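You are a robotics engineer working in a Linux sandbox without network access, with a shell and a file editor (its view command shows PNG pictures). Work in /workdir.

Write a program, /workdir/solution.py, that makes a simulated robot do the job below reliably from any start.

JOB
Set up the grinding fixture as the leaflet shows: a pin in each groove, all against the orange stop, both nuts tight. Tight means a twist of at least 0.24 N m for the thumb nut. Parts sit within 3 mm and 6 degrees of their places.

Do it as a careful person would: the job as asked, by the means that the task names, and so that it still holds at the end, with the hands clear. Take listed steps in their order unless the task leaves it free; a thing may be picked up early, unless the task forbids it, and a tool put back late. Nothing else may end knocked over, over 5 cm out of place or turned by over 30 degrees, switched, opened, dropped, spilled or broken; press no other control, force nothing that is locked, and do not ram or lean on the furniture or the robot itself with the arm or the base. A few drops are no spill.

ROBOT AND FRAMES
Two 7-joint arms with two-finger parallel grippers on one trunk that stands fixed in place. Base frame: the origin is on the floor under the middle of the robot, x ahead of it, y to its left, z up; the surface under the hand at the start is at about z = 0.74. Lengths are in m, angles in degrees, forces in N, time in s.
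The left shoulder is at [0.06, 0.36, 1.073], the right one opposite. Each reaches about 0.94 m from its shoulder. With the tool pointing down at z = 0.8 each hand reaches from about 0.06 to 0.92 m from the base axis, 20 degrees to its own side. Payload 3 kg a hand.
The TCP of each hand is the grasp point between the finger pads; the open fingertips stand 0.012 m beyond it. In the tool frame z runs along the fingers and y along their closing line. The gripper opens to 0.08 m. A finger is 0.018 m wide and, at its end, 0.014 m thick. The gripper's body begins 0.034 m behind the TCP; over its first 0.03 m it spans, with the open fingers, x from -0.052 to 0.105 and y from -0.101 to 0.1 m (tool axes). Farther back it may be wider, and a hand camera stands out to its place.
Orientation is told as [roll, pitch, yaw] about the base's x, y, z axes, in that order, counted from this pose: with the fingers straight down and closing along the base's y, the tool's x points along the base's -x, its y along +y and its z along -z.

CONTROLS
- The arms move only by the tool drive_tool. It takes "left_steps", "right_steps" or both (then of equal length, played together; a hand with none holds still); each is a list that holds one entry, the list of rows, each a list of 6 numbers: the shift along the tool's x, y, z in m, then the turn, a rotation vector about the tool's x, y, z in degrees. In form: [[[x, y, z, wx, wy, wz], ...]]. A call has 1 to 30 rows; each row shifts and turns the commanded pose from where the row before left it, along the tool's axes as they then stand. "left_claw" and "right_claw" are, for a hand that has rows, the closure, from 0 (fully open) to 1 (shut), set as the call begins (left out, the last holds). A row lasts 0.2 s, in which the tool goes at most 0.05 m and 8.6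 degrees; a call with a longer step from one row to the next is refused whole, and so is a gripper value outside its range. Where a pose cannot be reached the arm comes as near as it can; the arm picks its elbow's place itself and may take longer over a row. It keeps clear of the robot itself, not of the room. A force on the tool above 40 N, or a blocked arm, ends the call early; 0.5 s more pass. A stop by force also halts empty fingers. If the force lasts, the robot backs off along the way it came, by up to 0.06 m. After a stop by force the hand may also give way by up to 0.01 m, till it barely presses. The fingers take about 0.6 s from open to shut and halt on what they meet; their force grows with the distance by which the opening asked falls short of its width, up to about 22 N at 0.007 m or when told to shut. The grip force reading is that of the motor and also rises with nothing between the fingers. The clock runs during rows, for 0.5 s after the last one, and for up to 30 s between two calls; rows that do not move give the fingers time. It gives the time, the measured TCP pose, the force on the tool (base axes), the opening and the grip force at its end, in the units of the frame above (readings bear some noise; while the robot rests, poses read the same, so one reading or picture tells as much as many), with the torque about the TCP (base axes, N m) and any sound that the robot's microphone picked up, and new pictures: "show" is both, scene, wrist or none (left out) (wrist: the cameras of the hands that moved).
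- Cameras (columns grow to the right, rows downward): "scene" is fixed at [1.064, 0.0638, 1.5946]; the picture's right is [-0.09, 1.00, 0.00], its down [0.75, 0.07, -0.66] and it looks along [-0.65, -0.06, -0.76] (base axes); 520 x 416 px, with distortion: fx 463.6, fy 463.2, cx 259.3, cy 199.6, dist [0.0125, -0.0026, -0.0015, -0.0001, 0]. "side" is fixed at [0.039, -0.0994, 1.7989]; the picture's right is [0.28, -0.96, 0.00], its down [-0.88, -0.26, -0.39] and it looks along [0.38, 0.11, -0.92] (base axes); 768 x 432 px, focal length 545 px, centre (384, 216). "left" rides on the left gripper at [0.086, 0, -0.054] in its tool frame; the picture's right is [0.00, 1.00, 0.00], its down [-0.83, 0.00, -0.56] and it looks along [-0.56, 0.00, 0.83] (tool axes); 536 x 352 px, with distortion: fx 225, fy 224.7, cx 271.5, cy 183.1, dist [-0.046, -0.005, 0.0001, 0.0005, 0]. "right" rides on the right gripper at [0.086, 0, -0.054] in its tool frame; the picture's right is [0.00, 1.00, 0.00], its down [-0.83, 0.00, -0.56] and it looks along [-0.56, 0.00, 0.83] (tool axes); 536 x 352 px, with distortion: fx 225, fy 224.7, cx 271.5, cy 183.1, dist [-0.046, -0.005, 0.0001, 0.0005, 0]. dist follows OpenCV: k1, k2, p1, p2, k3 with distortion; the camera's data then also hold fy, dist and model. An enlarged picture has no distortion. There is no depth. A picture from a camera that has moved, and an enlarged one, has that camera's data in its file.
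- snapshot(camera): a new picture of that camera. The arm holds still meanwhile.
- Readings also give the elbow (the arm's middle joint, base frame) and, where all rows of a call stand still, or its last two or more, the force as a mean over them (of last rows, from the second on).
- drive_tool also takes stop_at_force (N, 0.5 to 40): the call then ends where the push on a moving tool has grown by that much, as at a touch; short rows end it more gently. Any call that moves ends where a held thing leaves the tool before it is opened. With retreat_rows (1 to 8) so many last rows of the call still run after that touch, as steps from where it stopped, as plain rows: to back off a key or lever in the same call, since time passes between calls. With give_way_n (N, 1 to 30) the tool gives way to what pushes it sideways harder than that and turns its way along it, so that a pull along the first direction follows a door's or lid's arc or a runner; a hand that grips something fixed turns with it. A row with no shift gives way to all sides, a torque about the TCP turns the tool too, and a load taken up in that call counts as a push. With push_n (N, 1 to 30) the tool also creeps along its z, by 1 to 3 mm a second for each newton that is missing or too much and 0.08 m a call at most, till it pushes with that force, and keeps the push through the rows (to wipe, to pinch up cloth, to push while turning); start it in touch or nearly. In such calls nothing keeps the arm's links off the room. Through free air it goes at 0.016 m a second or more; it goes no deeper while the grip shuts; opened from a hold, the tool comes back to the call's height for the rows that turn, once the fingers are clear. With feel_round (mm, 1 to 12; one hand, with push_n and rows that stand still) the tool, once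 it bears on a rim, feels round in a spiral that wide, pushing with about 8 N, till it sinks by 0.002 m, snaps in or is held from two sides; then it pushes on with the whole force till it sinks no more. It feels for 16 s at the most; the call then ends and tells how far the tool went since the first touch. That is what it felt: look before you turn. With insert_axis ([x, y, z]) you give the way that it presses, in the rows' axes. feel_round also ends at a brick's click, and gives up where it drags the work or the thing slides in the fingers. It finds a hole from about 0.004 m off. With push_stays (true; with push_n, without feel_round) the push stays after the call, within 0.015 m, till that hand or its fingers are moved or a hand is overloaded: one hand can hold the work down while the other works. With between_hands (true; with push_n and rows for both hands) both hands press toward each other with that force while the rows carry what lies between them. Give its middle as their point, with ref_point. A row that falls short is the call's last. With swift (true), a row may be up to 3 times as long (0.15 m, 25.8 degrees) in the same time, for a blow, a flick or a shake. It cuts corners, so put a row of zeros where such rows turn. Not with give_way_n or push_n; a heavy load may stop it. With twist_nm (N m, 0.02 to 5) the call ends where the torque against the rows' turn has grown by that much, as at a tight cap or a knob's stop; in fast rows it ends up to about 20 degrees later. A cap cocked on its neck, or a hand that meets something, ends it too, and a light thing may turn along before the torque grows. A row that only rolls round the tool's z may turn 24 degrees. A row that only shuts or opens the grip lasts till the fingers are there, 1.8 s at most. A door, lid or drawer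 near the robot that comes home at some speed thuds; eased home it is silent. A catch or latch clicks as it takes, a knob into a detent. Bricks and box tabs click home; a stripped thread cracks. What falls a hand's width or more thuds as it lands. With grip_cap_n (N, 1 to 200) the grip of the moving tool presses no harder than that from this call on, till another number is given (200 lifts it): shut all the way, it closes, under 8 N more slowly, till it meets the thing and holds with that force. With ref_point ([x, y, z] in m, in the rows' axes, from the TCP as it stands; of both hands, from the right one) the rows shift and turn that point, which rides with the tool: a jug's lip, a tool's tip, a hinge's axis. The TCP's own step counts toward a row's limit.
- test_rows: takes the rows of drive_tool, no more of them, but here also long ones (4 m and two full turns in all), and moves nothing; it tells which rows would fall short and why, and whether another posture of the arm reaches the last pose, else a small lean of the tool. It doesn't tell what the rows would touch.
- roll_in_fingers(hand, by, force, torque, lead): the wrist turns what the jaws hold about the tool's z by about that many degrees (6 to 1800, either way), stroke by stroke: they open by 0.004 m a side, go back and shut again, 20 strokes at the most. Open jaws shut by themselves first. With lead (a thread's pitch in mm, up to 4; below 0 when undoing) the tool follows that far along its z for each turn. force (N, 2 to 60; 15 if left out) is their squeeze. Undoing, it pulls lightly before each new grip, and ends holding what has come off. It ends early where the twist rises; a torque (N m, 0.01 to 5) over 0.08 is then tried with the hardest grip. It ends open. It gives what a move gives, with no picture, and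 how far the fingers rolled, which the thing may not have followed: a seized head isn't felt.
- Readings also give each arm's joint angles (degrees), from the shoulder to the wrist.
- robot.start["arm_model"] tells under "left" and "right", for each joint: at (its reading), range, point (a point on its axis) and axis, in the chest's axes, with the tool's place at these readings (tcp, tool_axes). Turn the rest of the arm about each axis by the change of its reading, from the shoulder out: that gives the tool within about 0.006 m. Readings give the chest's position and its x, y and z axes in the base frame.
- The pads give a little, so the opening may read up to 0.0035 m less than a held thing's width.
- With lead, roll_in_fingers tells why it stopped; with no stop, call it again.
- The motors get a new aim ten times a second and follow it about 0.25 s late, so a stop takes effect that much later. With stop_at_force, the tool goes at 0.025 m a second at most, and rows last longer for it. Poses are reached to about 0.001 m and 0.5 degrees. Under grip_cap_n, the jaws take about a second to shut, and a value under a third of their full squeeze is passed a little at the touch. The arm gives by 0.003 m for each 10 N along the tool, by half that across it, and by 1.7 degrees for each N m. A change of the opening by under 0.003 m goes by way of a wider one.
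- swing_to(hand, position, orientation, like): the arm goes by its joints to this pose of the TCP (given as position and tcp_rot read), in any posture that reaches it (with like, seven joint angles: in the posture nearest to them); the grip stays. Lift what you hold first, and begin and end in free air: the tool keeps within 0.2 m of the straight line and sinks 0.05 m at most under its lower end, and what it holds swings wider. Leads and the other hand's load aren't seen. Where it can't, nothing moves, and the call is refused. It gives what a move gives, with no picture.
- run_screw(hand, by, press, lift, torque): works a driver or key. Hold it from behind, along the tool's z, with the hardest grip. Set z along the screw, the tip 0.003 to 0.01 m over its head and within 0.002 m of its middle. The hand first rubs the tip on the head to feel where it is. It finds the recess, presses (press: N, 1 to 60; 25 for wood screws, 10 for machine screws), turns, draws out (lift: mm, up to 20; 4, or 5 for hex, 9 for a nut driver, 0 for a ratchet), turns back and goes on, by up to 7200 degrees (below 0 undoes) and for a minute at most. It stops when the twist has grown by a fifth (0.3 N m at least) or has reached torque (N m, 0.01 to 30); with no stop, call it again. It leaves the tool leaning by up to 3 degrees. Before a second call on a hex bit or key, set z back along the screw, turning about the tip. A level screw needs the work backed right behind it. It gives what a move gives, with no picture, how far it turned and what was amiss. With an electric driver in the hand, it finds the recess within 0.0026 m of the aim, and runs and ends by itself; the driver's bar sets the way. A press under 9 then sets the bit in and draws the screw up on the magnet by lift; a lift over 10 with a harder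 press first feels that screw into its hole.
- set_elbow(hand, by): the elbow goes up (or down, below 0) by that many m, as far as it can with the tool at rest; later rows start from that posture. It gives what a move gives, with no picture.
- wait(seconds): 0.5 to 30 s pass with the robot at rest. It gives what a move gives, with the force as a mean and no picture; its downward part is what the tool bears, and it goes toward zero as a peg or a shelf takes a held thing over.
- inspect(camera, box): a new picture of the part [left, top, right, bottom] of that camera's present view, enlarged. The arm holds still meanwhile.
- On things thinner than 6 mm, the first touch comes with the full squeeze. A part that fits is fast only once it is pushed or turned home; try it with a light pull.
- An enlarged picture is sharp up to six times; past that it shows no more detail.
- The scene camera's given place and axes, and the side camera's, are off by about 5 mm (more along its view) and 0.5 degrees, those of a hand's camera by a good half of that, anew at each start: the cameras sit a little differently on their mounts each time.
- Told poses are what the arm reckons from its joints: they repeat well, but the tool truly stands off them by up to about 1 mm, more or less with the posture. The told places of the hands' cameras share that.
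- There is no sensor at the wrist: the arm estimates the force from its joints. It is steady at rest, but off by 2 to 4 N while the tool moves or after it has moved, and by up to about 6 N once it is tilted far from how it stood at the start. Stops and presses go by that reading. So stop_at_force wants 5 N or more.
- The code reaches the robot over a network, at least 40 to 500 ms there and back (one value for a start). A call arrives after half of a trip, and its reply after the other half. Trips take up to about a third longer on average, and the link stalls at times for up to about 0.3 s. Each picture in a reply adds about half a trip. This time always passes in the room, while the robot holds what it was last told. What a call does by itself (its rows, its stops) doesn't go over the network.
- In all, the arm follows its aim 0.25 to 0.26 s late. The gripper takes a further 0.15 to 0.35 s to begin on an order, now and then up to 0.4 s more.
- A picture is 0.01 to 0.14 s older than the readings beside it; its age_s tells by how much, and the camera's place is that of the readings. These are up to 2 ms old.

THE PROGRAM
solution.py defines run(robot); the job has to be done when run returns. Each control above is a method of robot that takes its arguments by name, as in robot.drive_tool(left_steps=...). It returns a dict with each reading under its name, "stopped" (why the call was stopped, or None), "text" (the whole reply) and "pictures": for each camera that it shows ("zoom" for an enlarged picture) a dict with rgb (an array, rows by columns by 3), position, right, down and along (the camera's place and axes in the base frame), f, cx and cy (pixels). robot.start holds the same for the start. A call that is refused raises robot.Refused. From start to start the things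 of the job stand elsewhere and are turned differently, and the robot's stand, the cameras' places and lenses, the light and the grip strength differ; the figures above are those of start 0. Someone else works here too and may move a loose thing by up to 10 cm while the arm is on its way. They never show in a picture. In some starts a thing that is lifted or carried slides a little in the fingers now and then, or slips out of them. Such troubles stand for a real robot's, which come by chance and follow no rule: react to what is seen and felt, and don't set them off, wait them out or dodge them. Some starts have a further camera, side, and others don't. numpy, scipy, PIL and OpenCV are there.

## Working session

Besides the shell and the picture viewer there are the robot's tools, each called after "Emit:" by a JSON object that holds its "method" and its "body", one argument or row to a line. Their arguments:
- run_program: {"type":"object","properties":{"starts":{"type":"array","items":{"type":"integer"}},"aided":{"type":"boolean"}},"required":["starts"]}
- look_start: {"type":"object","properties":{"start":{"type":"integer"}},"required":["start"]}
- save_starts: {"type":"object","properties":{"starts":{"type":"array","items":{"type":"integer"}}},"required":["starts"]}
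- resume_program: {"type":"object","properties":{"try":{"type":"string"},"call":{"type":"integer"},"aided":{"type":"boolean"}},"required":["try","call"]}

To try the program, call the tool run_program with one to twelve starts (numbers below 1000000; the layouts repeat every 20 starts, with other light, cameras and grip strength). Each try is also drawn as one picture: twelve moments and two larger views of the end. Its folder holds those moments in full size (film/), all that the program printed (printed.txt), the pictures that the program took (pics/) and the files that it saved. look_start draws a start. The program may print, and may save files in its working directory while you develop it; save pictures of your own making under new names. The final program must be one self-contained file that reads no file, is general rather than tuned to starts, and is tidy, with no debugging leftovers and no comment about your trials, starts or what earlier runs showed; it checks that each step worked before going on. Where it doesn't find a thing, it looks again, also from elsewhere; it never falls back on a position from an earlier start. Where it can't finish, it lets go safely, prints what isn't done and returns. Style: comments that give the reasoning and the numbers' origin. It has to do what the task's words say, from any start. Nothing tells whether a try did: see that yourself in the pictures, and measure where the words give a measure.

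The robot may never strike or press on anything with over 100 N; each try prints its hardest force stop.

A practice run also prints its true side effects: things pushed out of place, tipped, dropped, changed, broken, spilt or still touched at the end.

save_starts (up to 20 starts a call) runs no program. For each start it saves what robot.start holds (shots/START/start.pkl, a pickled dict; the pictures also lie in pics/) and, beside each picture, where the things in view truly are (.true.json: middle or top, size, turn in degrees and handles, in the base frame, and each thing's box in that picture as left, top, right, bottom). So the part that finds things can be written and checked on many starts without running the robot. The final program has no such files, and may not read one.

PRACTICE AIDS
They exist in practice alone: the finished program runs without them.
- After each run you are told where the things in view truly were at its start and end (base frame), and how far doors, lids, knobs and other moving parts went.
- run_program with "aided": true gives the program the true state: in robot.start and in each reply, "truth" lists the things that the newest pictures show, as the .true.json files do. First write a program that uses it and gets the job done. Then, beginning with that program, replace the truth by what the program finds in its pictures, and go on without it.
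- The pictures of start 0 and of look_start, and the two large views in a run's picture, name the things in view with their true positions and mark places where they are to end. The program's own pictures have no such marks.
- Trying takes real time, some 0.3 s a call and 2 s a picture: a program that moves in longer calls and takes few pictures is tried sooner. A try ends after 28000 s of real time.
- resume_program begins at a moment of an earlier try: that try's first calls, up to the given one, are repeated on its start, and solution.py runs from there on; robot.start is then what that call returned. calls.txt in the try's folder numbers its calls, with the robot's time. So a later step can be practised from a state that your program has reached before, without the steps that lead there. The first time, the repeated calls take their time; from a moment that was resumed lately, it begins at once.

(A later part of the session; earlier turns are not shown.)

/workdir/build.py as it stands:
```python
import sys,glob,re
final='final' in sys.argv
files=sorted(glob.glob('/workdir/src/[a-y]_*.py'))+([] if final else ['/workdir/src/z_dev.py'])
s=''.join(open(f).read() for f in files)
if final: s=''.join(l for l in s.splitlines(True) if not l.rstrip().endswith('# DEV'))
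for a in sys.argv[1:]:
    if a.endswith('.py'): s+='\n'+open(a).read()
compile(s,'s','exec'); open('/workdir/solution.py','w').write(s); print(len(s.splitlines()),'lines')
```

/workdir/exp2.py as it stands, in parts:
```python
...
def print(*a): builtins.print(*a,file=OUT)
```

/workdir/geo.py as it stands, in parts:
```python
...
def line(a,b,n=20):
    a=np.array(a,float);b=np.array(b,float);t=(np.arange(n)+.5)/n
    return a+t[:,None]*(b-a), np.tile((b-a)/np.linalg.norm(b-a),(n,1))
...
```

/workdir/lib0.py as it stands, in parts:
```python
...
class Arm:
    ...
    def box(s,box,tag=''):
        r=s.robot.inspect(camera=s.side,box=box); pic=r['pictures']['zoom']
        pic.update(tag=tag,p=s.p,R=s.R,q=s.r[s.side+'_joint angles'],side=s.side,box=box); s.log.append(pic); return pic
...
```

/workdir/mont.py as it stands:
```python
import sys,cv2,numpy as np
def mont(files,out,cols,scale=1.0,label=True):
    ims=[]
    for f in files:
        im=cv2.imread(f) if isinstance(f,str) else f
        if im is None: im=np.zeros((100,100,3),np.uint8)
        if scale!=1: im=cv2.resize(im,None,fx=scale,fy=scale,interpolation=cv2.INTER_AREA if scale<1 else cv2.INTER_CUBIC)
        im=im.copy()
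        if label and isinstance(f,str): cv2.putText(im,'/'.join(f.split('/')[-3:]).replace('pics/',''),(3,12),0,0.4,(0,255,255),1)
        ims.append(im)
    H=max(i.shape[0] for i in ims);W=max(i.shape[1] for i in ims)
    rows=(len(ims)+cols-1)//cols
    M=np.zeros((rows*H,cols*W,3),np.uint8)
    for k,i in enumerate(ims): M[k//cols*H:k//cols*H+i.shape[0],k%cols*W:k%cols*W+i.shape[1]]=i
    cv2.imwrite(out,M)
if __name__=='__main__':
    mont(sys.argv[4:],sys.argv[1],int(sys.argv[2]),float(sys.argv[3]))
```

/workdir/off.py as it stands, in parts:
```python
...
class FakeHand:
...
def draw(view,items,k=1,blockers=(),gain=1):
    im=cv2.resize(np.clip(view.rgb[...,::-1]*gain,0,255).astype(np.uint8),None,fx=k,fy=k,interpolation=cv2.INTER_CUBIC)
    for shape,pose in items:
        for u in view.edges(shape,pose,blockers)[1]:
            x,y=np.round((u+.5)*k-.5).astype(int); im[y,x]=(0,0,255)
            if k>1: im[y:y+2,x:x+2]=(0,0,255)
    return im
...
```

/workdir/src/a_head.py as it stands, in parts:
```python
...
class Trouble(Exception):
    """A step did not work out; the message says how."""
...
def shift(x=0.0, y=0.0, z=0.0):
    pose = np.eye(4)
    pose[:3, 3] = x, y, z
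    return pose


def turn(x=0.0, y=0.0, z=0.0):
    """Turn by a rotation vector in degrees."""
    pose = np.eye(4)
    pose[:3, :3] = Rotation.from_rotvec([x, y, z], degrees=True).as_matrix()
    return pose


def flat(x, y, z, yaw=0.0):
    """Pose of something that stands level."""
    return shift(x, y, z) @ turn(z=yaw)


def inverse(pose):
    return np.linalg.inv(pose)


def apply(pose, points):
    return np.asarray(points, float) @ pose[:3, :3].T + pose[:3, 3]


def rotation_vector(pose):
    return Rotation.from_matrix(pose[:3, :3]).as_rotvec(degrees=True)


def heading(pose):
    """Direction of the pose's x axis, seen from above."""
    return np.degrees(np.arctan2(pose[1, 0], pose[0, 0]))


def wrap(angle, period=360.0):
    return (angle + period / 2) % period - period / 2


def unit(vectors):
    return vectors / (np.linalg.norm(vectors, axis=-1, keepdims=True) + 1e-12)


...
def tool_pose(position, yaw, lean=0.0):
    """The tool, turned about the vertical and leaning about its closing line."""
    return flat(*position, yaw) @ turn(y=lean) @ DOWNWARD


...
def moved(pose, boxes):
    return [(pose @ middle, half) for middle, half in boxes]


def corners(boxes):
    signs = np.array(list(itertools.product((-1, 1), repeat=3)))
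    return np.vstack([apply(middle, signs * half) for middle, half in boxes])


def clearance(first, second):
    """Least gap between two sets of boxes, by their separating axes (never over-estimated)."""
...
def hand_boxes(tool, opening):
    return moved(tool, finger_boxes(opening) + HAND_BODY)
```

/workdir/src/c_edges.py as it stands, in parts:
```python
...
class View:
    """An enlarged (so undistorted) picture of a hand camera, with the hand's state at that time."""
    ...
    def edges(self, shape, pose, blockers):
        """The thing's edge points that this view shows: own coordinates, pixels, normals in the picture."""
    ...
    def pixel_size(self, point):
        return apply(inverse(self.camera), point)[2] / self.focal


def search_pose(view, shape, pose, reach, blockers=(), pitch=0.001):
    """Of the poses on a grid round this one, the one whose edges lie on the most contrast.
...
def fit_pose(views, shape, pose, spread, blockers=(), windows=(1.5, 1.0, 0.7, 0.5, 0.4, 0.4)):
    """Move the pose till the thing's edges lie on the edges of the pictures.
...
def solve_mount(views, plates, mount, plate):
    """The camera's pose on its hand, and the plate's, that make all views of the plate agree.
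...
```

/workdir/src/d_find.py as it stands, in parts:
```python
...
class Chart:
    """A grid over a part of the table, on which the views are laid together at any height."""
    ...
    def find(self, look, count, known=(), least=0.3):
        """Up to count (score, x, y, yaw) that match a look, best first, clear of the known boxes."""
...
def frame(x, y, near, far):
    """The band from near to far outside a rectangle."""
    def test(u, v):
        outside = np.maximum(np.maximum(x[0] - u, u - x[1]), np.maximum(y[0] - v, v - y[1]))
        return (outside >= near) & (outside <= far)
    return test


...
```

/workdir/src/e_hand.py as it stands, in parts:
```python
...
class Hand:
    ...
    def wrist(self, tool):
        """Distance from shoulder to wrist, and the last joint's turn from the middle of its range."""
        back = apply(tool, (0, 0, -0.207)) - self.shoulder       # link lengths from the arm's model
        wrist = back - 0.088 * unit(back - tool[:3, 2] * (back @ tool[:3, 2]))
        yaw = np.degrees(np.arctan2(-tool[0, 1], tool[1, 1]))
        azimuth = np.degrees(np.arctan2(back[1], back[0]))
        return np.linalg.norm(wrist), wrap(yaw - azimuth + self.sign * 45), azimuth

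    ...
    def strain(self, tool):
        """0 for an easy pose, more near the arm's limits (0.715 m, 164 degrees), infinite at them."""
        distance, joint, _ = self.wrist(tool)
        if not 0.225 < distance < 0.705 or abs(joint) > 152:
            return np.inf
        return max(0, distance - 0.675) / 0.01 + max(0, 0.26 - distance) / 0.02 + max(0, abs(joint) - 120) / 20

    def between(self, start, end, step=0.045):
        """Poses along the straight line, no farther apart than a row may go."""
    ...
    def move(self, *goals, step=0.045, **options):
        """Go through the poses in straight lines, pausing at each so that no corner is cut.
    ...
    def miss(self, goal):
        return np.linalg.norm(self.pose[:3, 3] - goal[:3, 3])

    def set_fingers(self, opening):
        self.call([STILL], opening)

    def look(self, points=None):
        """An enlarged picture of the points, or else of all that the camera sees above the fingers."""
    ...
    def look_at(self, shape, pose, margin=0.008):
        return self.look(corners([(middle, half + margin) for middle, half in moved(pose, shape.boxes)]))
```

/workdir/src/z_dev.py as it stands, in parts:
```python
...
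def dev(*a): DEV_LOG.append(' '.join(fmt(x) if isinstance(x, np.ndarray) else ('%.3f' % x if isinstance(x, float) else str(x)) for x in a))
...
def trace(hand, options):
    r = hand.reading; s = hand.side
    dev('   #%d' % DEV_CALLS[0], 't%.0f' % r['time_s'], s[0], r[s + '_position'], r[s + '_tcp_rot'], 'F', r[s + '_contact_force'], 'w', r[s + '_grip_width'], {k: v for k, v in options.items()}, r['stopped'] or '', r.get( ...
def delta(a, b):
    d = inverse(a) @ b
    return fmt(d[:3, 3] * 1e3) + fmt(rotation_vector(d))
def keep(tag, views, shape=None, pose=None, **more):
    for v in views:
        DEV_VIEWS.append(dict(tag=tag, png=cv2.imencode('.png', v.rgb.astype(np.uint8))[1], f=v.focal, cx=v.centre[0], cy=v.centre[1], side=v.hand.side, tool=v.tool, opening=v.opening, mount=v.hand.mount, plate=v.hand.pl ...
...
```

```bash
cd /workdir; cat > src/f_plan.py <<'E'


# ---------------------------------------------------------------------------------------------
# Choosing the arm and the grip
# ---------------------------------------------------------------------------------------------

class Part:
    def __init__(self, shape, pose):
        self.shape, self.pose, self.placed = shape, pose, False

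    @property
    def boxes(self):
        return moved(self.pose, self.shape.boxes)


# For each kind of part: the height of the fingertips above its underside, so that they stay clear
# of what it is set on or in; and where along its length it may be held.  The bars are heavy and are
# held near the middle.  A pin is held by its end, since no finger fits between the laid pins.
GRIPS = {DOWEL: ((0.016,), (0,)),
         VEE: ((0.007, 0.012), (0, -0.011, 0.011, -0.022, 0.022)),
         STOP: ((0.024, 0.029), (0, -0.012, 0.012, -0.024, 0.024)),
         PIN: ((-0.004,), (-0.068,)),
         BRASS: ((0.003, 0.006), (0, -0.011, 0.011, -0.022, 0.022)),
         COLLAR: ((0.003,), (0,)),
         NUT: ((0.006,), (0,))}
PLAY = 0.0035                            # the open fingers' gap to each side of a part


def grips(shape, upright):
    """(cost, tool pose in the part's frame).  A lean takes the wrist nearer and adds reach."""
    tips, offsets = GRIPS[shape]
    options = []
    for tip, offset, lean, yaw in itertools.product(tips, offsets, (0,) if upright else (0, 10, 20, 30, -10, -20),
                                                    (0, 180) if shape is PIN else (0,)):
        height = tip + 0.012 * np.cos(np.radians(lean)) + 0.009 * abs(np.sin(np.radians(lean)))
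        cost = (tip - tips[0]) / 0.004 + abs(offset - offsets[0]) / 0.008 + max(lean / 10, -lean / 6)
        options.append((cost, tool_pose((offset, 0, height), yaw, lean)))
    return sorted(options, key=lambda option: option[0])


def likenesses(shape, pose):
    """The poses in which the part looks the same."""
    return [pose @ turn(z=yaw) for yaw in (range(0, 360, 15) if shape.round else (0, 180))]


def easiest(hand, options, grip, opening, obstacles):
    """Of the (cost, pose of the part), the one where the hand has most room and reach."""
    best = np.inf, None
    for cost, pose in options:
        tool = pose @ grip
        cost += hand.strain(tool) + abs(hand.wrist(tool)[1]) / 400
        if cost < best[0]:
            boxes = hand_boxes(tool, opening)
            fingers, body = clearance(boxes[:6], obstacles), clearance(boxes[6:], obstacles)
            if fingers > 0.001 and body > 0.003:
                cost += max(0, 0.005 - fingers) / 0.001 + max(0, 0.012 - body) / 0.002
                best = min(best, (cost, pose), key=lambda option: option[0])
    return best


class Plan:
    """Which hand holds the part how (grip), and the part's poses at the pick and at the place."""

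    def __init__(self, cost=np.inf, hand=None, grip=None, pick=None, place=None):
        self.cost, self.hand, self.grip, self.pick, self.place = cost, hand, grip, pick, place


def plan_move(hands, shape, start, goal_for, obstacles, upright=False):
    """The easiest way to take a part from start to goal_for(hand); its cost is infinite if none."""
    best, opening = Plan(), shape.size[1] + 2 * PLAY
    picks = [(0, pose) for pose in likenesses(shape, start)]
    for hand in hands:
        goal = goal_for(hand)
        places = [(0, pose) for pose in ([goal] if shape is PIN else likenesses(shape, goal))]
        for cost, grip in grips(shape, upright):
            if cost >= best.cost:
                break
            pick_cost, pick = easiest(hand, picks, grip, opening, obstacles)
            if cost + pick_cost < best.cost:
                place_cost, place = easiest(hand, places, grip, opening, obstacles)
                if cost + pick_cost + place_cost < best.cost:
                    best = Plan(cost + pick_cost + place_cost, hand, grip, pick, place)
    return best
E
cat > src/g_job.py <<'E'


# ---------------------------------------------------------------------------------------------
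# The job
# ---------------------------------------------------------------------------------------------

CLEAR_HEIGHT = PLATE_TOP + STUD_TOP + 0.016      # what is higher than this passes over the fixture
HOLE_DEPTH, SLOT_DEPTH = 0.010, 0.010
PIN_BED = 0.0179
PIN_SHORT = 0.022


def raised(pose, by):
    return shift(z=by) @ pose


class Job:
    def __init__(self, robot):
        self.robot = robot
        self.hands = self.right, self.left = Hand(robot, "right"), Hand(robot, "left")
        self.working = None              # the hand that is over the table
        self.parts, self.fixed = [], []
        self.plate = self.rack = None

    def obstacles(self, without=None):
        table = [box((0, 1.5), (-1, 1), (TABLE - 0.1, TABLE - 0.002))]
        return table + self.fixed + [b for part in self.parts if part is not without for b in part.boxes]

    # -- moving ---------------------------------------------------------------------------------

    def over(self, tool, load=()):
        """The pose straight above this one in which hand and load pass over the fixture."""
        lowest = corners(hand_boxes(tool, 0.04) + moved(tool, load))[:, 2].min()
        return raised(tool, max(0.0, CLEAR_HEIGHT - lowest))

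    def travel(self, hand, goal, load=(), opening=None):
        """Up, across and down to the goal, by way of a point nearer the robot if need be."""
        if self.working not in (None, hand):
            self.park(self.working)
        self.working = hand
        start, end = self.over(hand.pose, load), self.over(goal, load)
        middle = hand.between(start, end, 0.01)
        middle = self.over(middle[len(middle) // 2], load)
        routes = [[start, end]] + [[start, shift(x, 0, z) @ middle, end]
                                   for z in (0, 0.05, 0.12) for x in (0, -0.06, 0.06, -0.12, 0.12)]
        for route in routes:
            poses = [pose for a, b in zip(route, route[1:]) for pose in hand.between(a, b, 0.03)]
            if all(hand.wrist(pose)[0] > 0.22
                   and clearance(hand_boxes(pose, FULL_OPENING) + moved(pose, load), self.fixed) > 0.008
                   for pose in poses):
                break
        else:
            raise Trouble("there is no free way for the %s hand" % hand.side)
        route = [pose for pose, before in zip(route + [goal], [hand.pose] + route) if not np.allclose(pose, before)]
        stopped = hand.move(*route, opening=opening)
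        if not stopped and hand.miss(goal) > 0.003:
            stopped = hand.move(goal)
        if stopped or hand.miss(goal) > 0.004:
            raise Trouble("the %s hand did not get there (%s)" % (hand.side, stopped or "out of reach"))

    def park(self, hand):
        self.working = hand
        self.travel(hand, hand.rest)
        self.working = None

    # -- looking --------------------------------------------------------------------------------

    def overlook(self, hand, x, y, lean):
        """Pictures from 0.36 m above the table, which is over the leaflet's top."""
        tool = tool_pose((0, 0, 0), 0, lean)
        self.travel(hand, shift(*np.array([x, y, 1.10]) - (tool @ hand.mount)[:3, 3]) @ tool, opening=FULL_OPENING)
        return hand.look()

    def survey(self):
        self.working = self.working or self.right
        return [view for hand, y in ((self.left, 0.3), (self.right, -0.3), (self.right, 0.0))
                for x, lean in ((0.44, 20), (0.62, 0)) for view in self.overlook(hand, x, y, lean)]

    def calibrate(self, hand):
        """Learn where the camera sits on the hand, and where the plate lies for this arm."""
        views, plates = [], []
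        for x, y, z, yaw, lean in ((-0.04, 0, 0.144, 0, 0), (-0.10, -0.08, 0.174, 0, -20), (0, -0.03, 0.164, 90, 0),
                                   (-0.07, 0.04, 0.164, 90, 25), (-0.02, -0.04, 0.174, 170, 0)):
            tool = tool_pose(self.plate[:3, 3] + (x, -hand.sign * y, z), -hand.sign * yaw, lean)
            while hand.strain(tool) > 2:
                tool = shift(*0.01 * unit(hand.shoulder - tool[:3, 3]) * [1, 1, 0]) @ tool
            self.travel(hand, tool)
            view = hand.look(corners(moved(self.plate, [box(PLATE_X, PLATE_Y, (0, 0))])) + 0.0)
            plate = search_pose(view, PLATE, self.plate, (0.014, 0.014, 0.008, 0, 0, 3), pitch=0.002)
            plate, share = fit_pose([view], PLATE, plate, (0.004, 0.004, 0.004, 1, 1, 1),
                                    windows=(2, 1.5, 1, 0.7, 0.5, 0.4, 0.4))
            keep('cal', [view], PLATE, plate, share=share)  # DEV
            if share > 0.65:
                views.append(view)
                plates.append(plate)
        if len(views) < 3:
            raise Trouble("the %s camera does not see the plate well" % hand.side)
        hand.mount, hand.plate, residual = solve_mount(views, plates, hand.mount, self.plate)
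        dev('CAL', hand.side, len(views), residual * 1e3, hand.plate[:3, 3] * 1e3, rotation_vector(hand.plate))  # DEV

    def find_everything(self):
        views = self.survey()
        keep('survey', views)  # DEV
        area = (0.2, 1.05), (-0.65, 0.65)
        coarse, fine = Chart(views, *area, 0.003), Chart(views, *area)
        _, x, y, yaw = coarse.find(LOOKS[PLATE], 1, least=0.45)[0]
        self.plate = flat(x, y, PLATE_TOP, wrap(yaw))
        self.fixed = moved(self.plate, PLATE.boxes)
        for _, x, y, yaw in coarse.find(LOOKS[LEAFLET], 1, self.fixed, 0.7):
            self.fixed += moved(flat(x, y, TABLE, yaw), LEAFLET.boxes)
            dev('LEAFLET', x, y, yaw)  # DEV
        for hand in self.hands:
            self.calibrate(hand)
        self.plate = self.right.plate
        self.fixed[:len(PLATE.boxes)] = moved(self.plate, PLATE.boxes)
        for shape, count in ((RACK, 1), (BRASS, 1), (STOP, 1), (VEE, 2), (NUT, 2), (COLLAR, 2), (DOWEL, 4)):
            chart = fine if shape.round else coarse
            for score, x, y, yaw in chart.find(LOOKS[shape], count, self.obstacles()[1:], 0.5):
                pose = flat(x, y, TABLE, yaw)
                if not shape.round:
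                    view = max(views, key=lambda v: len(v.edges(shape, pose, ())[0]) / v.pixel_size(pose[:3, 3]))
                    pose = search_pose(view, shape, pose, (0.007, 0.007, 0, 0, 0, 5))
                dev('FOUND', shape.name, score, pose[:2, 3] * 1e3, heading(pose))  # DEV
                if shape is RACK:
                    self.rack = pose
                    self.fixed += moved(pose, RACK.boxes)
                    self.parts += [Part(PIN, pose @ shift(0, y, RACK_BED)) for y in RACK_PLACES]
                else:
                    self.parts.append(Part(shape, pose))

    # -- picking and placing --------------------------------------------------------------------

    def pick(self, part, plan):
        """Take the part; returns its pose in the tool's frame."""
        hand, shape = plan.hand, part.shape
        opening = shape.size[1] + 2 * PLAY
        self.travel(hand, self.over(plan.pick @ plan.grip), opening=opening)
        others = self.obstacles(part)[1:] if shape is not PIN else ()
        high = hand.look_at(shape, plan.pick, 0.012)
        turning = 0 if shape.round else 3
        pose = search_pose(high, shape, plan.pick, (0.007, 0.007, 0, 0, 0, turning), others)
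        pose, share = fit_pose([high], shape, pose, (0.003, 0.003, 0.0005, 0, 0, turning), others)
        keep('high', [high], shape, pose, share=share)  # DEV
        dev('HIGH', shape.name, share, delta(plan.pick, pose))  # DEV
        if share < 0.4:
            raise Trouble("the %s is not where it was" % shape.name)
        grasp = pose @ plan.grip
        if hand.move(raised(grasp, 0.028)):
            raise Trouble("the hand met something")
        low = hand.look_at(shape, pose, 0.004)
        before = pose  # DEV
        pose, share = fit_pose([high, low], shape, pose, (0.002, 0.002, 0.001, 0, 0, turning), others)
        keep('low', [low], shape, pose, share=share)  # DEV
        dev('LOW', shape.name, share, delta(before, pose), 'z', pose[2, 3] * 1e3)  # DEV
        grasp = pose @ plan.grip
        if hand.move(grasp, step=0.01, stop_at_force=10):
            raise Trouble("the hand met something")
        dev('GRASP', delta(grasp, hand.pose))  # DEV
        hand.set_fingers(0)
        if abs(hand.opening - shape.size[1] + 0.0015) > 0.003:
            raise Trouble("the fingers missed the %s" % shape.name)
        # The pads have brought the part to their middle and, if it is long, into line.
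        held = inverse(hand.pose) @ pose
        middle = apply(held, (plan.grip[0, 3], 0, plan.grip[2, 3]))
        return shift(middle[0], 0, middle[2]) @ inverse(plan.grip) if not shape.round else shift(y=-middle[1]) @ held

    def in_hand(self, hand, shape, held):
        """Measure the part's pose in the fingers."""
        view = hand.look_at(shape, hand.pose @ held, 0.006)
        turning = 0 if shape.round else 2
        pose, share = fit_pose([view], shape, hand.pose @ held, (0.0005, 0.001, 0.0005, 0.5, 1, turning),
                               windows=(1, 0.7, 0.5, 0.4, 0.4))
        keep('held', [view], shape, pose, share=share, prior=hand.pose @ held)  # DEV
        dev('HELD', shape.name, share, delta(hand.pose @ held, pose))  # DEV
        return inverse(hand.pose) @ pose

    def place(self, part, plan, held, entry):
        """Lower the held part into its place; entry is how high above that it first engages."""
        hand, shape = plan.hand, part.shape
        load = moved(held, shape.boxes)
        self.travel(hand, raised(plan.place @ inverse(held), entry + 0.014), load)
        held = self.in_hand(hand, shape, held)
        seat = plan.place @ inverse(held)
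        for height in (0.009, 0.005, 0.002):
            hand.move(raised(seat, entry + height))
            dev('ABOVE', delta(raised(plan.place, entry + height), hand.pose @ held))  # DEV
        if shape is NUT:
            return held
        hand.move(raised(seat, -0.004 if shape is not PIN else 0), step=0.002, stop_at_force=8)
        dev('SEAT', shape.name, delta(plan.place, hand.pose @ held))  # DEV
        return held

    def let_go(self, hand, part, held):
        part.pose = hand.pose @ held
        hand.set_fingers(part.shape.size[1] + 2 * PLAY)

    def check(self, hand, part, goal):
        hand.move(self.over(raised(hand.pose, 0.04)))
        view = hand.look_at(part.shape, goal)
        turning = 0 if part.shape.round else 2
        others = [(middle, half - 0.001) for other in self.parts if other is not part for middle, half in other.boxes]
        pose, share = fit_pose([view], part.shape, goal, (0.001, 0.001, 0.002, 1, 1, turning), others)
        keep('check', [view], part.shape, pose, share=share, prior=goal)  # DEV
        dev('CHECK', part.shape.name, share, delta(goal, pose))  # DEV
        part.pose = pose

    def fit(self, shape, spot, entry):
        """Put one of the loose parts of this kind in the spot, given in the plate's frame."""
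        plans = [(plan_move(self.hands, shape, part.pose, lambda hand: hand.plate @ spot, self.obstacles(part),
                            shape is NUT), part) for part in self.parts if part.shape is shape and not part.placed]
        plan, part = min(plans, key=lambda option: option[0].cost)
        if plan.hand is None:
            raise Trouble("no arm can bring the %s to its place" % shape.name)
        hand = plan.hand
        dev('PLAN', shape.name, hand.side, plan.cost, plan.grip[:3, 3] * 1e3, 'lean', np.degrees(np.arcsin(-plan.grip[0, 2])), 'yaws', hand.yaw(plan.pick @ plan.grip), hand.yaw(plan.place @ plan.grip))  # DEV
        held = self.pick(part, plan)
        held = self.place(part, plan, held, entry)
        if shape is NUT:
            self.tighten(hand, part, plan, held)
        else:
            self.let_go(hand, part, held)
        goal = plan.place
        if shape is PIN:
            goal = goal @ shift(x=PIN_SHORT)
            self.push_home(hand, goal, plan)
        self.check(hand, part, goal)
        part.placed = True

    def push_home(self, hand, goal, plan):
        tool = plan.place @ plan.grip
        behind = shift(*apply(plan.place, (-0.075 - 0.014, 0, plan.grip[2, 3])) - tool[:3, 3]) @ tool
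        hand.move(behind)
        hand.set_fingers(0)
        way = goal[:3, 0]
        hand.move(shift(*way * (PIN_SHORT + 0.001)) @ behind, step=0.005, stop_at_force=8)
        hand.move(shift(*way * (PIN_SHORT + 0.0055)) @ behind, step=0.001, stop_at_force=6)
        dev('PUSH', delta(shift(*way * (PIN_SHORT + 0.0055)) @ behind, hand.pose))  # DEV
        hand.move(shift(*way * (PIN_SHORT - 0.004)) @ behind)

    def tighten(self, hand, part, plan, held):
        seat = plan.place @ inverse(held)
        hand.move(raised(seat, 0.004), step=0.001, stop_at_force=6)
        dev('NUT on', delta(plan.place, hand.pose @ held))  # DEV
        for _ in range(3):
            hand.reading = self.robot.roll_in_fingers(hand=hand.side, by=1800, force=15, torque=0.35, lead=1.5)
            dev('ROLL', hand.reading['text'][:600], delta(plan.place, hand.pose @ held))  # DEV
            if hand.reading["stopped"]:
                break
        hand.set_fingers(0.045)

    def assemble(self):
        self.find_everything()
        for x, y in itertools.product((VEE_X, -VEE_X), (-STUD_Y, STUD_Y)):
            self.fit(DOWEL, flat(x, y, -HOLE_DEPTH), HOLE_DEPTH)
        for x in (VEE_X, -VEE_X):
            self.fit(VEE, flat(x, 0, 0, 90), 0.032 - HOLE_DEPTH)
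        self.fit(STOP, flat(SLOT_X, 0, -SLOT_DEPTH, 90), SLOT_DEPTH)
        for y in GROOVES:
            self.fit(PIN, flat(SLOT_X - 0.007 - 0.075 - PIN_SHORT, y, PIN_BED), 0.003)
        bed = PIN_BED + 2 * PIN_RADIUS
        self.fit(BRASS, flat(0, 0, bed, 90), STUD_TOP - bed)
        for shape, height in ((COLLAR, bed + 0.016), (NUT, bed + 0.032)):
            for y in (-STUD_Y, STUD_Y):
                self.fit(shape, flat(0, y, height), STUD_TOP - height)


def run(robot):
    job = Job(robot)
    try:
        job.assemble()
    except Trouble as trouble:
        print("Not done:", trouble)
        dev('TROUBLE', trouble)  # DEV
    if job.working:
        job.park(job.working)
E
python3 build.py
```

```text
1076 lines
```

Emit:
{"method": "run_program", "body": {
  "starts": [0]
}}

```text
start 0: the program ran to its end; ended at 313 s after 177 calls; force stops 0; side effects: none; picture: runs/009_start0/film.png
truly, at the start (base frame, m): steel dowel middle [0.313, 0.123, 0.756], turned 120.0 degrees; steel dowel middle [0.614, 0.42, 0.756], turned 34.0 degrees; steel dowel middle [0.633, 0.166, 0.756], turned 76.0 degrees; steel dowel middle [0.413, 0.089, 0.756], turned -173.0 degrees; grooved vee bar middle [0.499, -0.352, 0.751], turned -63.0 degrees; grooved vee bar middle [0.321, -0.194, 0.751], turned 81.0 degrees; orange end stop middle [0.42, -0.174, 0.761], turned -133.0 degrees; pin blank middle [0.542, 0.351, 0.767], turned -108.0 degrees; pin blank middle [0.539, 0.322, 0.767], turned -108.0 degrees; pin blank middle [0.527, 0.297, 0.767], turned -108.0 degrees; pin blank middle [0.516, 0.271, 0.767], turned -108.0 degrees; pin blank middle [0.512, 0.243, 0.767], turned -108.0 degrees; pin blank middle [0.501, 0.217, 0.767],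 turned -108.0 degrees; brass clamp bar middle [0.628, -0.225, 0.748], turned -51.0 degrees; spacer collar middle [0.517, -0.176, 0.748], turned 136.0 degrees; spacer collar middle [0.335, -0.057, 0.748], turned -3.0 degrees
truly, at the end (base frame, m): steel dowel middle [0.568, 0.101, 0.76], turned -150.0 degrees; steel dowel middle [0.568, -0.051, 0.76], turned 79.0 degrees; steel dowel middle [0.492, 0.101, 0.76], turned 2.0 degrees; steel dowel middle [0.492, -0.051, 0.76], turned 102.0 degrees; grooved vee bar middle [0.568, 0.025, 0.767], turned -90.0 degrees; grooved vee bar middle [0.493, 0.025, 0.767], turned 90.0 degrees; orange end stop middle [0.613, 0.025, 0.765], turned -90.0 degrees; pin blank middle [0.531, -0.03, 0.777], turned -90.0 degrees; pin blank middle [0.539, 0.322, 0.767], turned -108.0 degrees; pin blank middle [0.527, 0.296, 0.767], turned -108.0 degrees; pin blank middle [0.516, 0.27, 0.767], turned -108.0 degrees; pin blank middle [0.513, 0.242, 0.767], turned -108.0 degrees; pin blank middle [0.501, 0.216, 0.767], turned -108.0 degrees; brass clamp bar middle [0.628, -0.225, 0.748], turned -51.0 degrees; spacer collar middle [0.517, -0.176, 0.748], turned 136.0 degrees; spacer collar middle [0.335, -0.057, 0.748], turned -3.0 degrees
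Not done: the hand met something
```

```bash
cd /workdir; grep -v '^   #' runs/009_start0/dev.txt | cut -c1-150; grep -B3 -A3 TROUBLE runs/009_start0/dev.txt | cut -c1-400; grep -m2 'stop_at_force.*[a-z][a-z][a-z] [a-z]' runs/009_start0/dev.txt | cut -c1-400
```

```text
LEAFLET 0.716 0.079 6.000
CAL right 5 0.113 [529.85  24.86 755.49] [-0.04  0.01  0.03]
CAL left 5 0.122 [528.91  24.07 756.11] [-0.05 -0.04 -0.08]
FOUND pin rack 0.765 [522.57 284.59] 161.463
FOUND brass bar 0.924 [ 628.02 -224.96] 129.246
FOUND stop 0.737 [ 419.92 -173.82] 45.786
FOUND vee bar 0.905 [ 498.22 -351.64] 116.629
FOUND vee bar 0.891 [ 320.34 -194.59] 80.629
FOUND thumb nut 0.944 [386.  34.] 0.000
FOUND thumb nut 0.915 [393.5 -71. ] 0.000
FOUND collar 0.995 [335. -56.] 0.000
FOUND collar 0.994 [ 516.5 -176. ] 0.000
FOUND dowel 0.997 [632. 166.] 0.000
FOUND dowel 0.996 [614.  419.5] 0.000
FOUND dowel 0.963 [413.   89.5] 0.000
FOUND dowel 0.897 [312.5 124. ] 0.000
PLAN dowel left 2.291 [ 0.    0.   30.35] lean 20.000 yaws -45.000 -0.083
HIGH dowel 0.889 [ 0.56 -0.1  -0.01][-0.  0.  0.]
LOW dowel 0.784 [-0.07 -0.19  0.81][-0.  0.  0.] z 740.808
GRASP [-0.39 -0.62  0.24][-0.17  0.1  -0.09]
HELD dowel 0.830 [0.03 0.02 0.05][0.07 0.01 0.  ]
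ABOVE [ 0.28 -0.44  0.46][0.21 0.14 0.25]
ABOVE [ 0.34  0.11 -0.34][-0.26 -0.36 -0.18]
ABOVE [0.08 0.16 0.76][0.21 0.14 0.25]
SEAT dowel [-0.32 -0.14 -1.34][0.21 0.14 0.25]
CHECK dowel 0.679 [-0.04  0.38  0.19][ 0.04 -0.14 -0.  ]
PLAN dowel left 2.230 [ 0.    0.   30.35] lean 20.000 yaws -90.000 -0.083
HIGH dowel 0.901 [ 2.03 -0.5  -0.01][0. 0. 0.]
LOW dowel 0.938 [ 0.   -0.01  0.02][-0.  0.  0.] z 740.015
GRASP [-0.15  0.31 -0.09][-0.07  0.1   0.19]
HELD dowel 0.804 [0.02 0.05 0.12][-0.04 -0.01 -0.  ]
ABOVE [0.27 0.29 0.37][-0.09  0.32  0.12]
ABOVE [ 0.43  0.29 -0.13][-0.09 -0.18  0.12]
ABOVE [-0.27 -0.01  0.47][-0.09 -0.18  0.12]
SEAT dowel [ 0.82  0.14 -2.13][0.38 0.22 0.14]
CHECK dowel 0.679 [-0.03  0.18  0.38][ 0.18 -0.01  0.  ]
PLAN dowel left 2.252 [ 0.    0.   30.35] lean 20.000 yaws -105.000 -180.083
HIGH dowel 0.877 [ 1.79 -0.05 -0.  ][0. 0. 0.]
LOW dowel 0.883 [-0.02  0.04 -0.03][0. 0. 0.] z 739.972
GRASP [-0.04 -0.08 -0.52][0.07 0.   0.09]
HELD dowel 0.826 [-0.1   0.05  0.04][-0.  -0.3  0. ]
ABOVE [-0.67 -0.03  0.07][ 0.14 -0.04  0.11]
ABOVE [ 0.68 -0.12 -0.03][0.14 0.06 0.11]
ABOVE [-0.37  0.47  0.47][-0.42 -0.04  0.12]
SEAT dowel [ 0.63 -0.02 -2.03][-0.05 -0.04 -0.22]
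CHECK dowel 0.642 [-0.05  0.02  0.42][ 0.21 -0.12  0.  ]
PLAN dowel left 2.335 [ 0.    0.   30.35] lean 20.000 yaws -105.000 -180.083
HIGH dowel 0.852 [ 1.19  1.1  -0.01][0. 0. 0.]
LOW dowel 0.889 [ 0.03 -0.06 -0.09][0. 0. 0.] z 739.904
GRASP [-0.3   0.22 -0.37][0.17 0.   0.09]
HELD dowel 0.891 [0.15 0.   0.22][-0.12  0.23  0.  ]
ABOVE [-0.02  0.97 -0.09][ 0.11 -0.2  -0.12]
ABOVE [ 0.08 -0.43 -0.29][ 0.11 -0.2  -0.22]
ABOVE [-0.18 -0.63  1.01][-0.45  0.3   0.29]
SEAT dowel [-0.18  0.42 -1.59][0.02 0.3  0.31]
CHECK dowel 0.654 [-0.09  0.26  0.41][-0.2  -0.15 -0.  ]
PLAN vee bar right 0.196 [ 0.  0. 19.] lean -0.000 yaws 116.629 90.030
HIGH vee bar 0.950 [-0.69 -0.52 -0.38][0.   0.   0.16]
LOW vee bar 0.921 [-0.05 -0.    0.07][-0.   -0.   -0.02] z 739.687
GRASP [-0.06 -0.01  0.29][-0.1   0.3   0.07]
HELD vee bar 0.888 [ 0.39  0.16 -0.3 ][-0.01 -0.25  0.  ]
ABOVE [-0.18 -0.05 -0.1 ][ 0.08 -0.19 -0.23]
ABOVE [0.55 0.02 0.79][-0.02  0.31  0.27]
ABOVE [-0.48 -0.15 -0.2 ][ 0.08 -0.19 -0.23]
SEAT vee bar [ 0.02 -0.35 -0.  ][ 0.08 -0.19  0.27]
CHECK vee bar 0.962 [ 0.03 -0.65 -0.49][ 0.05 -0.35  0.26]
PLAN vee bar left 0.544 [ 0.  0. 19.] lean -0.000 yaws -99.371 -90.083
HIGH vee bar 0.912 [ 0.2  -0.83 -0.38][0.   0.   0.33]
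LOW vee bar 0.849 [ 0.15 -0.14  0.41][-0.    0.    0.01] z 740.032
GRASP [-0.33 -0.07 -0.07][-0.3  -0.    0.27]
HELD vee bar 0.832 [ 0.32 -0.1  -0.2 ][ 0.03 -0.18  0.09]
ABOVE [ 0.49 -0.64 -0.15][-0.11 -0.03  0.07]
ABOVE [ 0.49  0.26 -0.25][-0.11 -0.03  0.07]
ABOVE [-0.71  0.49  0.35][ 0.29 -0.03  0.07]
SEAT vee bar [ 0.39  0.33 -0.05][-0.21 -0.03  0.07]
CHECK vee bar 0.990 [ 0.49  0.75 -0.84][-0.03 -0.5   0.08]
PLAN stop right 0.092 [ 0.  0. 36.] lean -0.000 yaws 45.786 90.030
HIGH stop 0.935 [ 0.66 -0.38 -0.73][0.   0.   0.65]
LOW stop 0.942 [ 0.07  0.03 -0.82][0.   0.   0.06] z 738.452
GRASP [-0.18 -0.27 -0.25][-0.2  -0.2  -0.31]
HELD stop 0.391 [0.55 0.17 0.02][ 0.26  0.36 -0.12]
ABOVE [ 0.65 -0.3   5.49][ 0.06  0.12 -0.15]
ABOVE [0.36 0.3  1.49][ 0.06  0.12 -0.05]
ABOVE [ 0.36 -0.27  4.59][-0.04  0.12 -0.05]
SEAT stop [-0.05 -0.54 16.49][ 0.16  0.12 -0.15]
CHECK stop 0.958 [-0.08  0.8  -2.78][1.01 0.25 0.05]
PLAN pin left 1.639 [-68.   0.   8.] lean -0.000 yaws -18.537 -0.083
HIGH pin 0.613 [-0.96 -3.12 -0.17][-0.   0.   0.5]
LOW pin 0.573 [ 0.11  0.08 -0.5 ][ 0.    0.   -0.18] z 763.130
GRASP [ 0.12 -0.46 -0.47][0.2  0.   0.09]
HELD pin 0.884 [0.05 0.18 0.18][-0.    0.09  0.06]
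ABOVE [-0.81  0.04 -0.41][0.04 0.03 0.04]
ABOVE [ 0.49 -0.06 -0.21][0.04 0.03 0.04]
ABOVE [-0.51  0.36  0.19][0.14 0.03 0.04]
SEAT pin [0.49 0.24 0.59][0.04 0.03 0.04]
PUSH [ 0.01 -0.41 -0.1 ][ 0.25  0.04 -0.08]
CHECK pin 0.357 [0.09 0.61 0.06][-0.04 -0.02  0.52]
PLAN pin left 1.644 [-68.   0.   8.] lean -0.000 yaws -18.537 -0.083
HIGH pin 0.665 [ 4.12 -3.12 -0.14][ 0.   -0.    0.02]
LOW pin 0.619 [ 1.21 -0.12 -1.24][-0.   -0.   -0.03] z 762.426
TROUBLE the hand met something
real time 211.604 cpu 14.100
   #174 t308 l [0.4738, 0.3416, 0.8] [0.1, -0.1, -18.7] F [-1.4, 1.2, 0.6] w 0.014 {}  
LOW pin 0.619 [ 1.21 -0.12 -1.24][-0.   -0.   -0.03] z 762.426
   #176 t310 l [0.4756, 0.3414, 0.7799] [0.1, -0.1, -18.7] F [-1.7, 0.9, 2.1] w 0.014 {'stop_at_force': 10} stopped in row 3 (left hand): the force on the tool changed by as much as was asked; the commanded pose now lies on the row's line, as far along as the tool got 
TROUBLE the hand met something
   #177 t313 l [0.3496, 0.4998, 1.0498] [0.1, 0.1, -0.1] F [-0.4, 1.0, -0.3] w 0.014 {}  
real time 211.604 cpu 14.100
   #53 t97 l [0.5668, -0.0522, 0.7748] [0.3, 20.2, 0.3] F [-2.1, 0.3, 2.0] w 0.009 {'stop_at_force': 8} stopped in row 10 (left hand): the force on the tool changed by as much as was asked; the commanded pose now lies on the row's line, as far along as the tool got 
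   #68 t123 l [0.568, 0.0999, 0.7742] [0.4, 20.3, 0.0] F [-1.6, 0.3, 2.3] w 0.009 {'stop_at_force': 8} stopped in row 11 (left hand): the force on the tool changed by as much as was asked; the commanded pose now lies on the row's line, as far along as the tool got 
```

```bash
cd /workdir; grep -A16 'PLAN stop' runs/009_start0/dev.txt | grep '#' | cut -c1-260 | tail -6;  grep -B1 'SEAT stop' runs/009_start0/dev.txt | cut -c1-400
sed -i "s/r\[s + '_position'\], r/np.array(r[s + '_position']) * 1e3, r/; s/r\['stopped'\] or ''/(r['stopped'] or '').replace('the commanded pose now lies on the row', '').replace(\"'s line, as far along as the tool got\", '')/" src/z_dev.py
cat >> off.py <<'E'
SH={s.name:s for s in(PLATE,DOWEL,VEE,STOP,PIN,BRASS,COLLAR,NUT,RACK)}
def load(run,tags=None,shape=None):
    import os
    f=glob.glob(f'/workdir/runs/{run}*/views.pkl')[0] if not os.path.exists(str(run)) else run; out=[]
    for d in pickle.load(open(f,'rb')):
        if tags and d['tag'] not in tags or shape and d['shape'] not in shape: continue
        h=FakeHand(d['side']); h.pose=d['tool']; h.opening=d['opening']; h.mount=d['mount']; h.plate=d['plate']
        v=View(dict(rgb=cv2.imdecode(d['png'],1),f=d['f'],cx=d['cx'],cy=d['cy']),h); v.d=d; v.shape=SH.get(d['shape']); v.pose=d['pose']; v.run=f.split('/')[-2]; out.append(v)
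    return out
def show(vs,cols=3,scale=.85,items=None,gain=1):
    ims=[]
    for v in vs:
        im=draw(v,items(v) if items else ([(v.shape,v.pose)] if v.shape else []),gain=gain); cv2.putText(im,'%s #%d %s %.2f'%(v.run,v.d['call'],v.d['tag'],v.d.get('share',0)),(5,16),0,.5,(0,255,255),1); ims.append(im)
    mont(ims,'/workdir/view/a.png',cols,scale)
E
python3 -c "
from off import *
show(load('009',None,('pin',))+load('009',('held','check','low'),('stop',)))"
```

```text
   #139 t251 r [0.421, -0.1736, 0.7747] [0.2, -0.2, 46.8] F [0.2, -0.1, 0.7] w 0.021 {'stop_at_force': 10}  
   #140 t253 r [0.4209, -0.174, 0.7747] [0.0, 0.1, 46.7] F [-0.7, 2.3, 1.5] w 0.014 {'right_claw': 1.0}  
   #141 t256 r [0.6132, 0.0247, 0.8061] [-0.2, -0.2, 90.1] F [-0.3, 2.3, 2.1] w 0.000 {}  
   #143 t258 r [0.6132, 0.0247, 0.8062] [-0.2, -0.2, 90.0] F [-0.1, 1.3, 0.6] w 0.000 {} stopped in row 1 (right hand): the held thing left the tool; the commanded pose is now the measured one 
   #144 t259 r [0.6126, 0.0244, 0.7982] [-0.2, -0.2, 90.1] F [-1.3, -0.3, 3.5] w 0.000 {}  
   #145 t260 r [0.6131, 0.0244, 0.7983] [-0.3, -0.2, 90.1] F [-4.1, 0.3, 12.5] w 0.000 {}  
   #146 t262 r [0.6135, 0.024, 0.7982] [-0.1, -0.2, 90.0] F [-0.3, 1.7, 2.2] w 0.000 {'stop_at_force': 8} stopped in row 4 (right hand): the force on the tool changed by as much as was asked; the commanded pose now lies on the row's line, as far along as the tool got 
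SEAT stop [-0.05 -0.54 16.49][ 0.16  0.12 -0.15]
```

View /workdir/view/a.png

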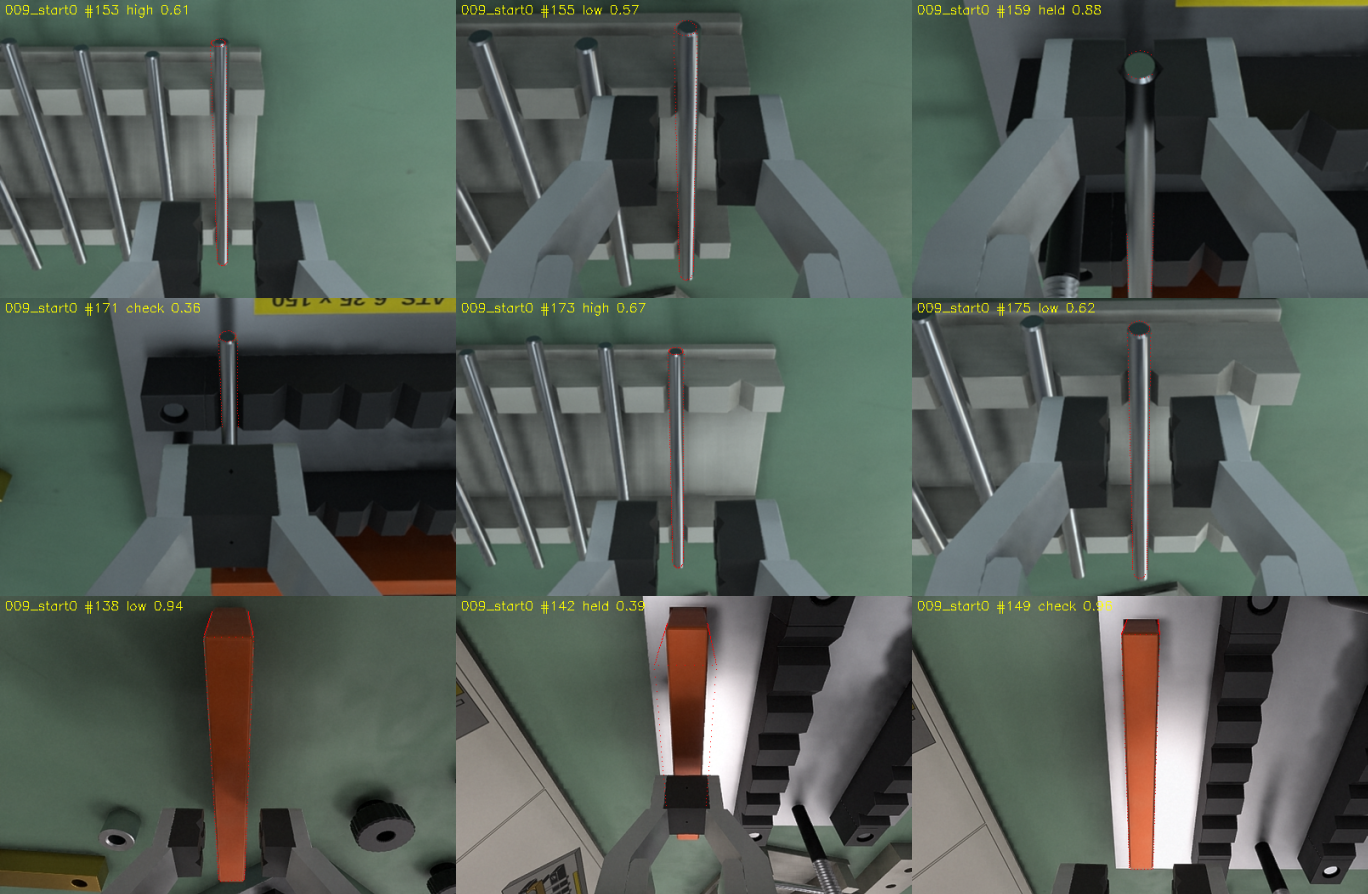

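```bash
cd /workdir; cat > t6.py <<'E'
from off import *
vs=load('009',('high','low'),('pin',))
rack=flat(.52257,.28459,TABLE,161.463)
p=search_pose(vs[0],RACK,rack,(.007,.007,0,0,0,2)); print(delta:=(inverse(rack)@p)[:3,3]*1e3)
p,s=fit_pose(vs,RACK,p,(.003,.003,.001,0,0,1)); print(s,(inverse(rack)@p)[:3,3]*1e3,heading(p))
ims=[draw(v,[(RACK,p)],k=1) for v in vs[2:]]
v=load('009',('held',),('pin',))[0]; ims.append(draw(v,[(PIN,v.pose)],k=3,gain=1.6)[0:351,540:1076])
v=load('009',('low',),('stop',))[0]; ims.append(draw(v,[(STOP,v.pose)],k=4,gain=1.6)[0:351,800:1336])
mont(ims,'view/a.png',2,1.25)
E
python3 t6.py
```

```text
[1. 3. 0.]
0.36443246884472885 [ 0.85  3.19 -0.32] 160.58217730167328
```

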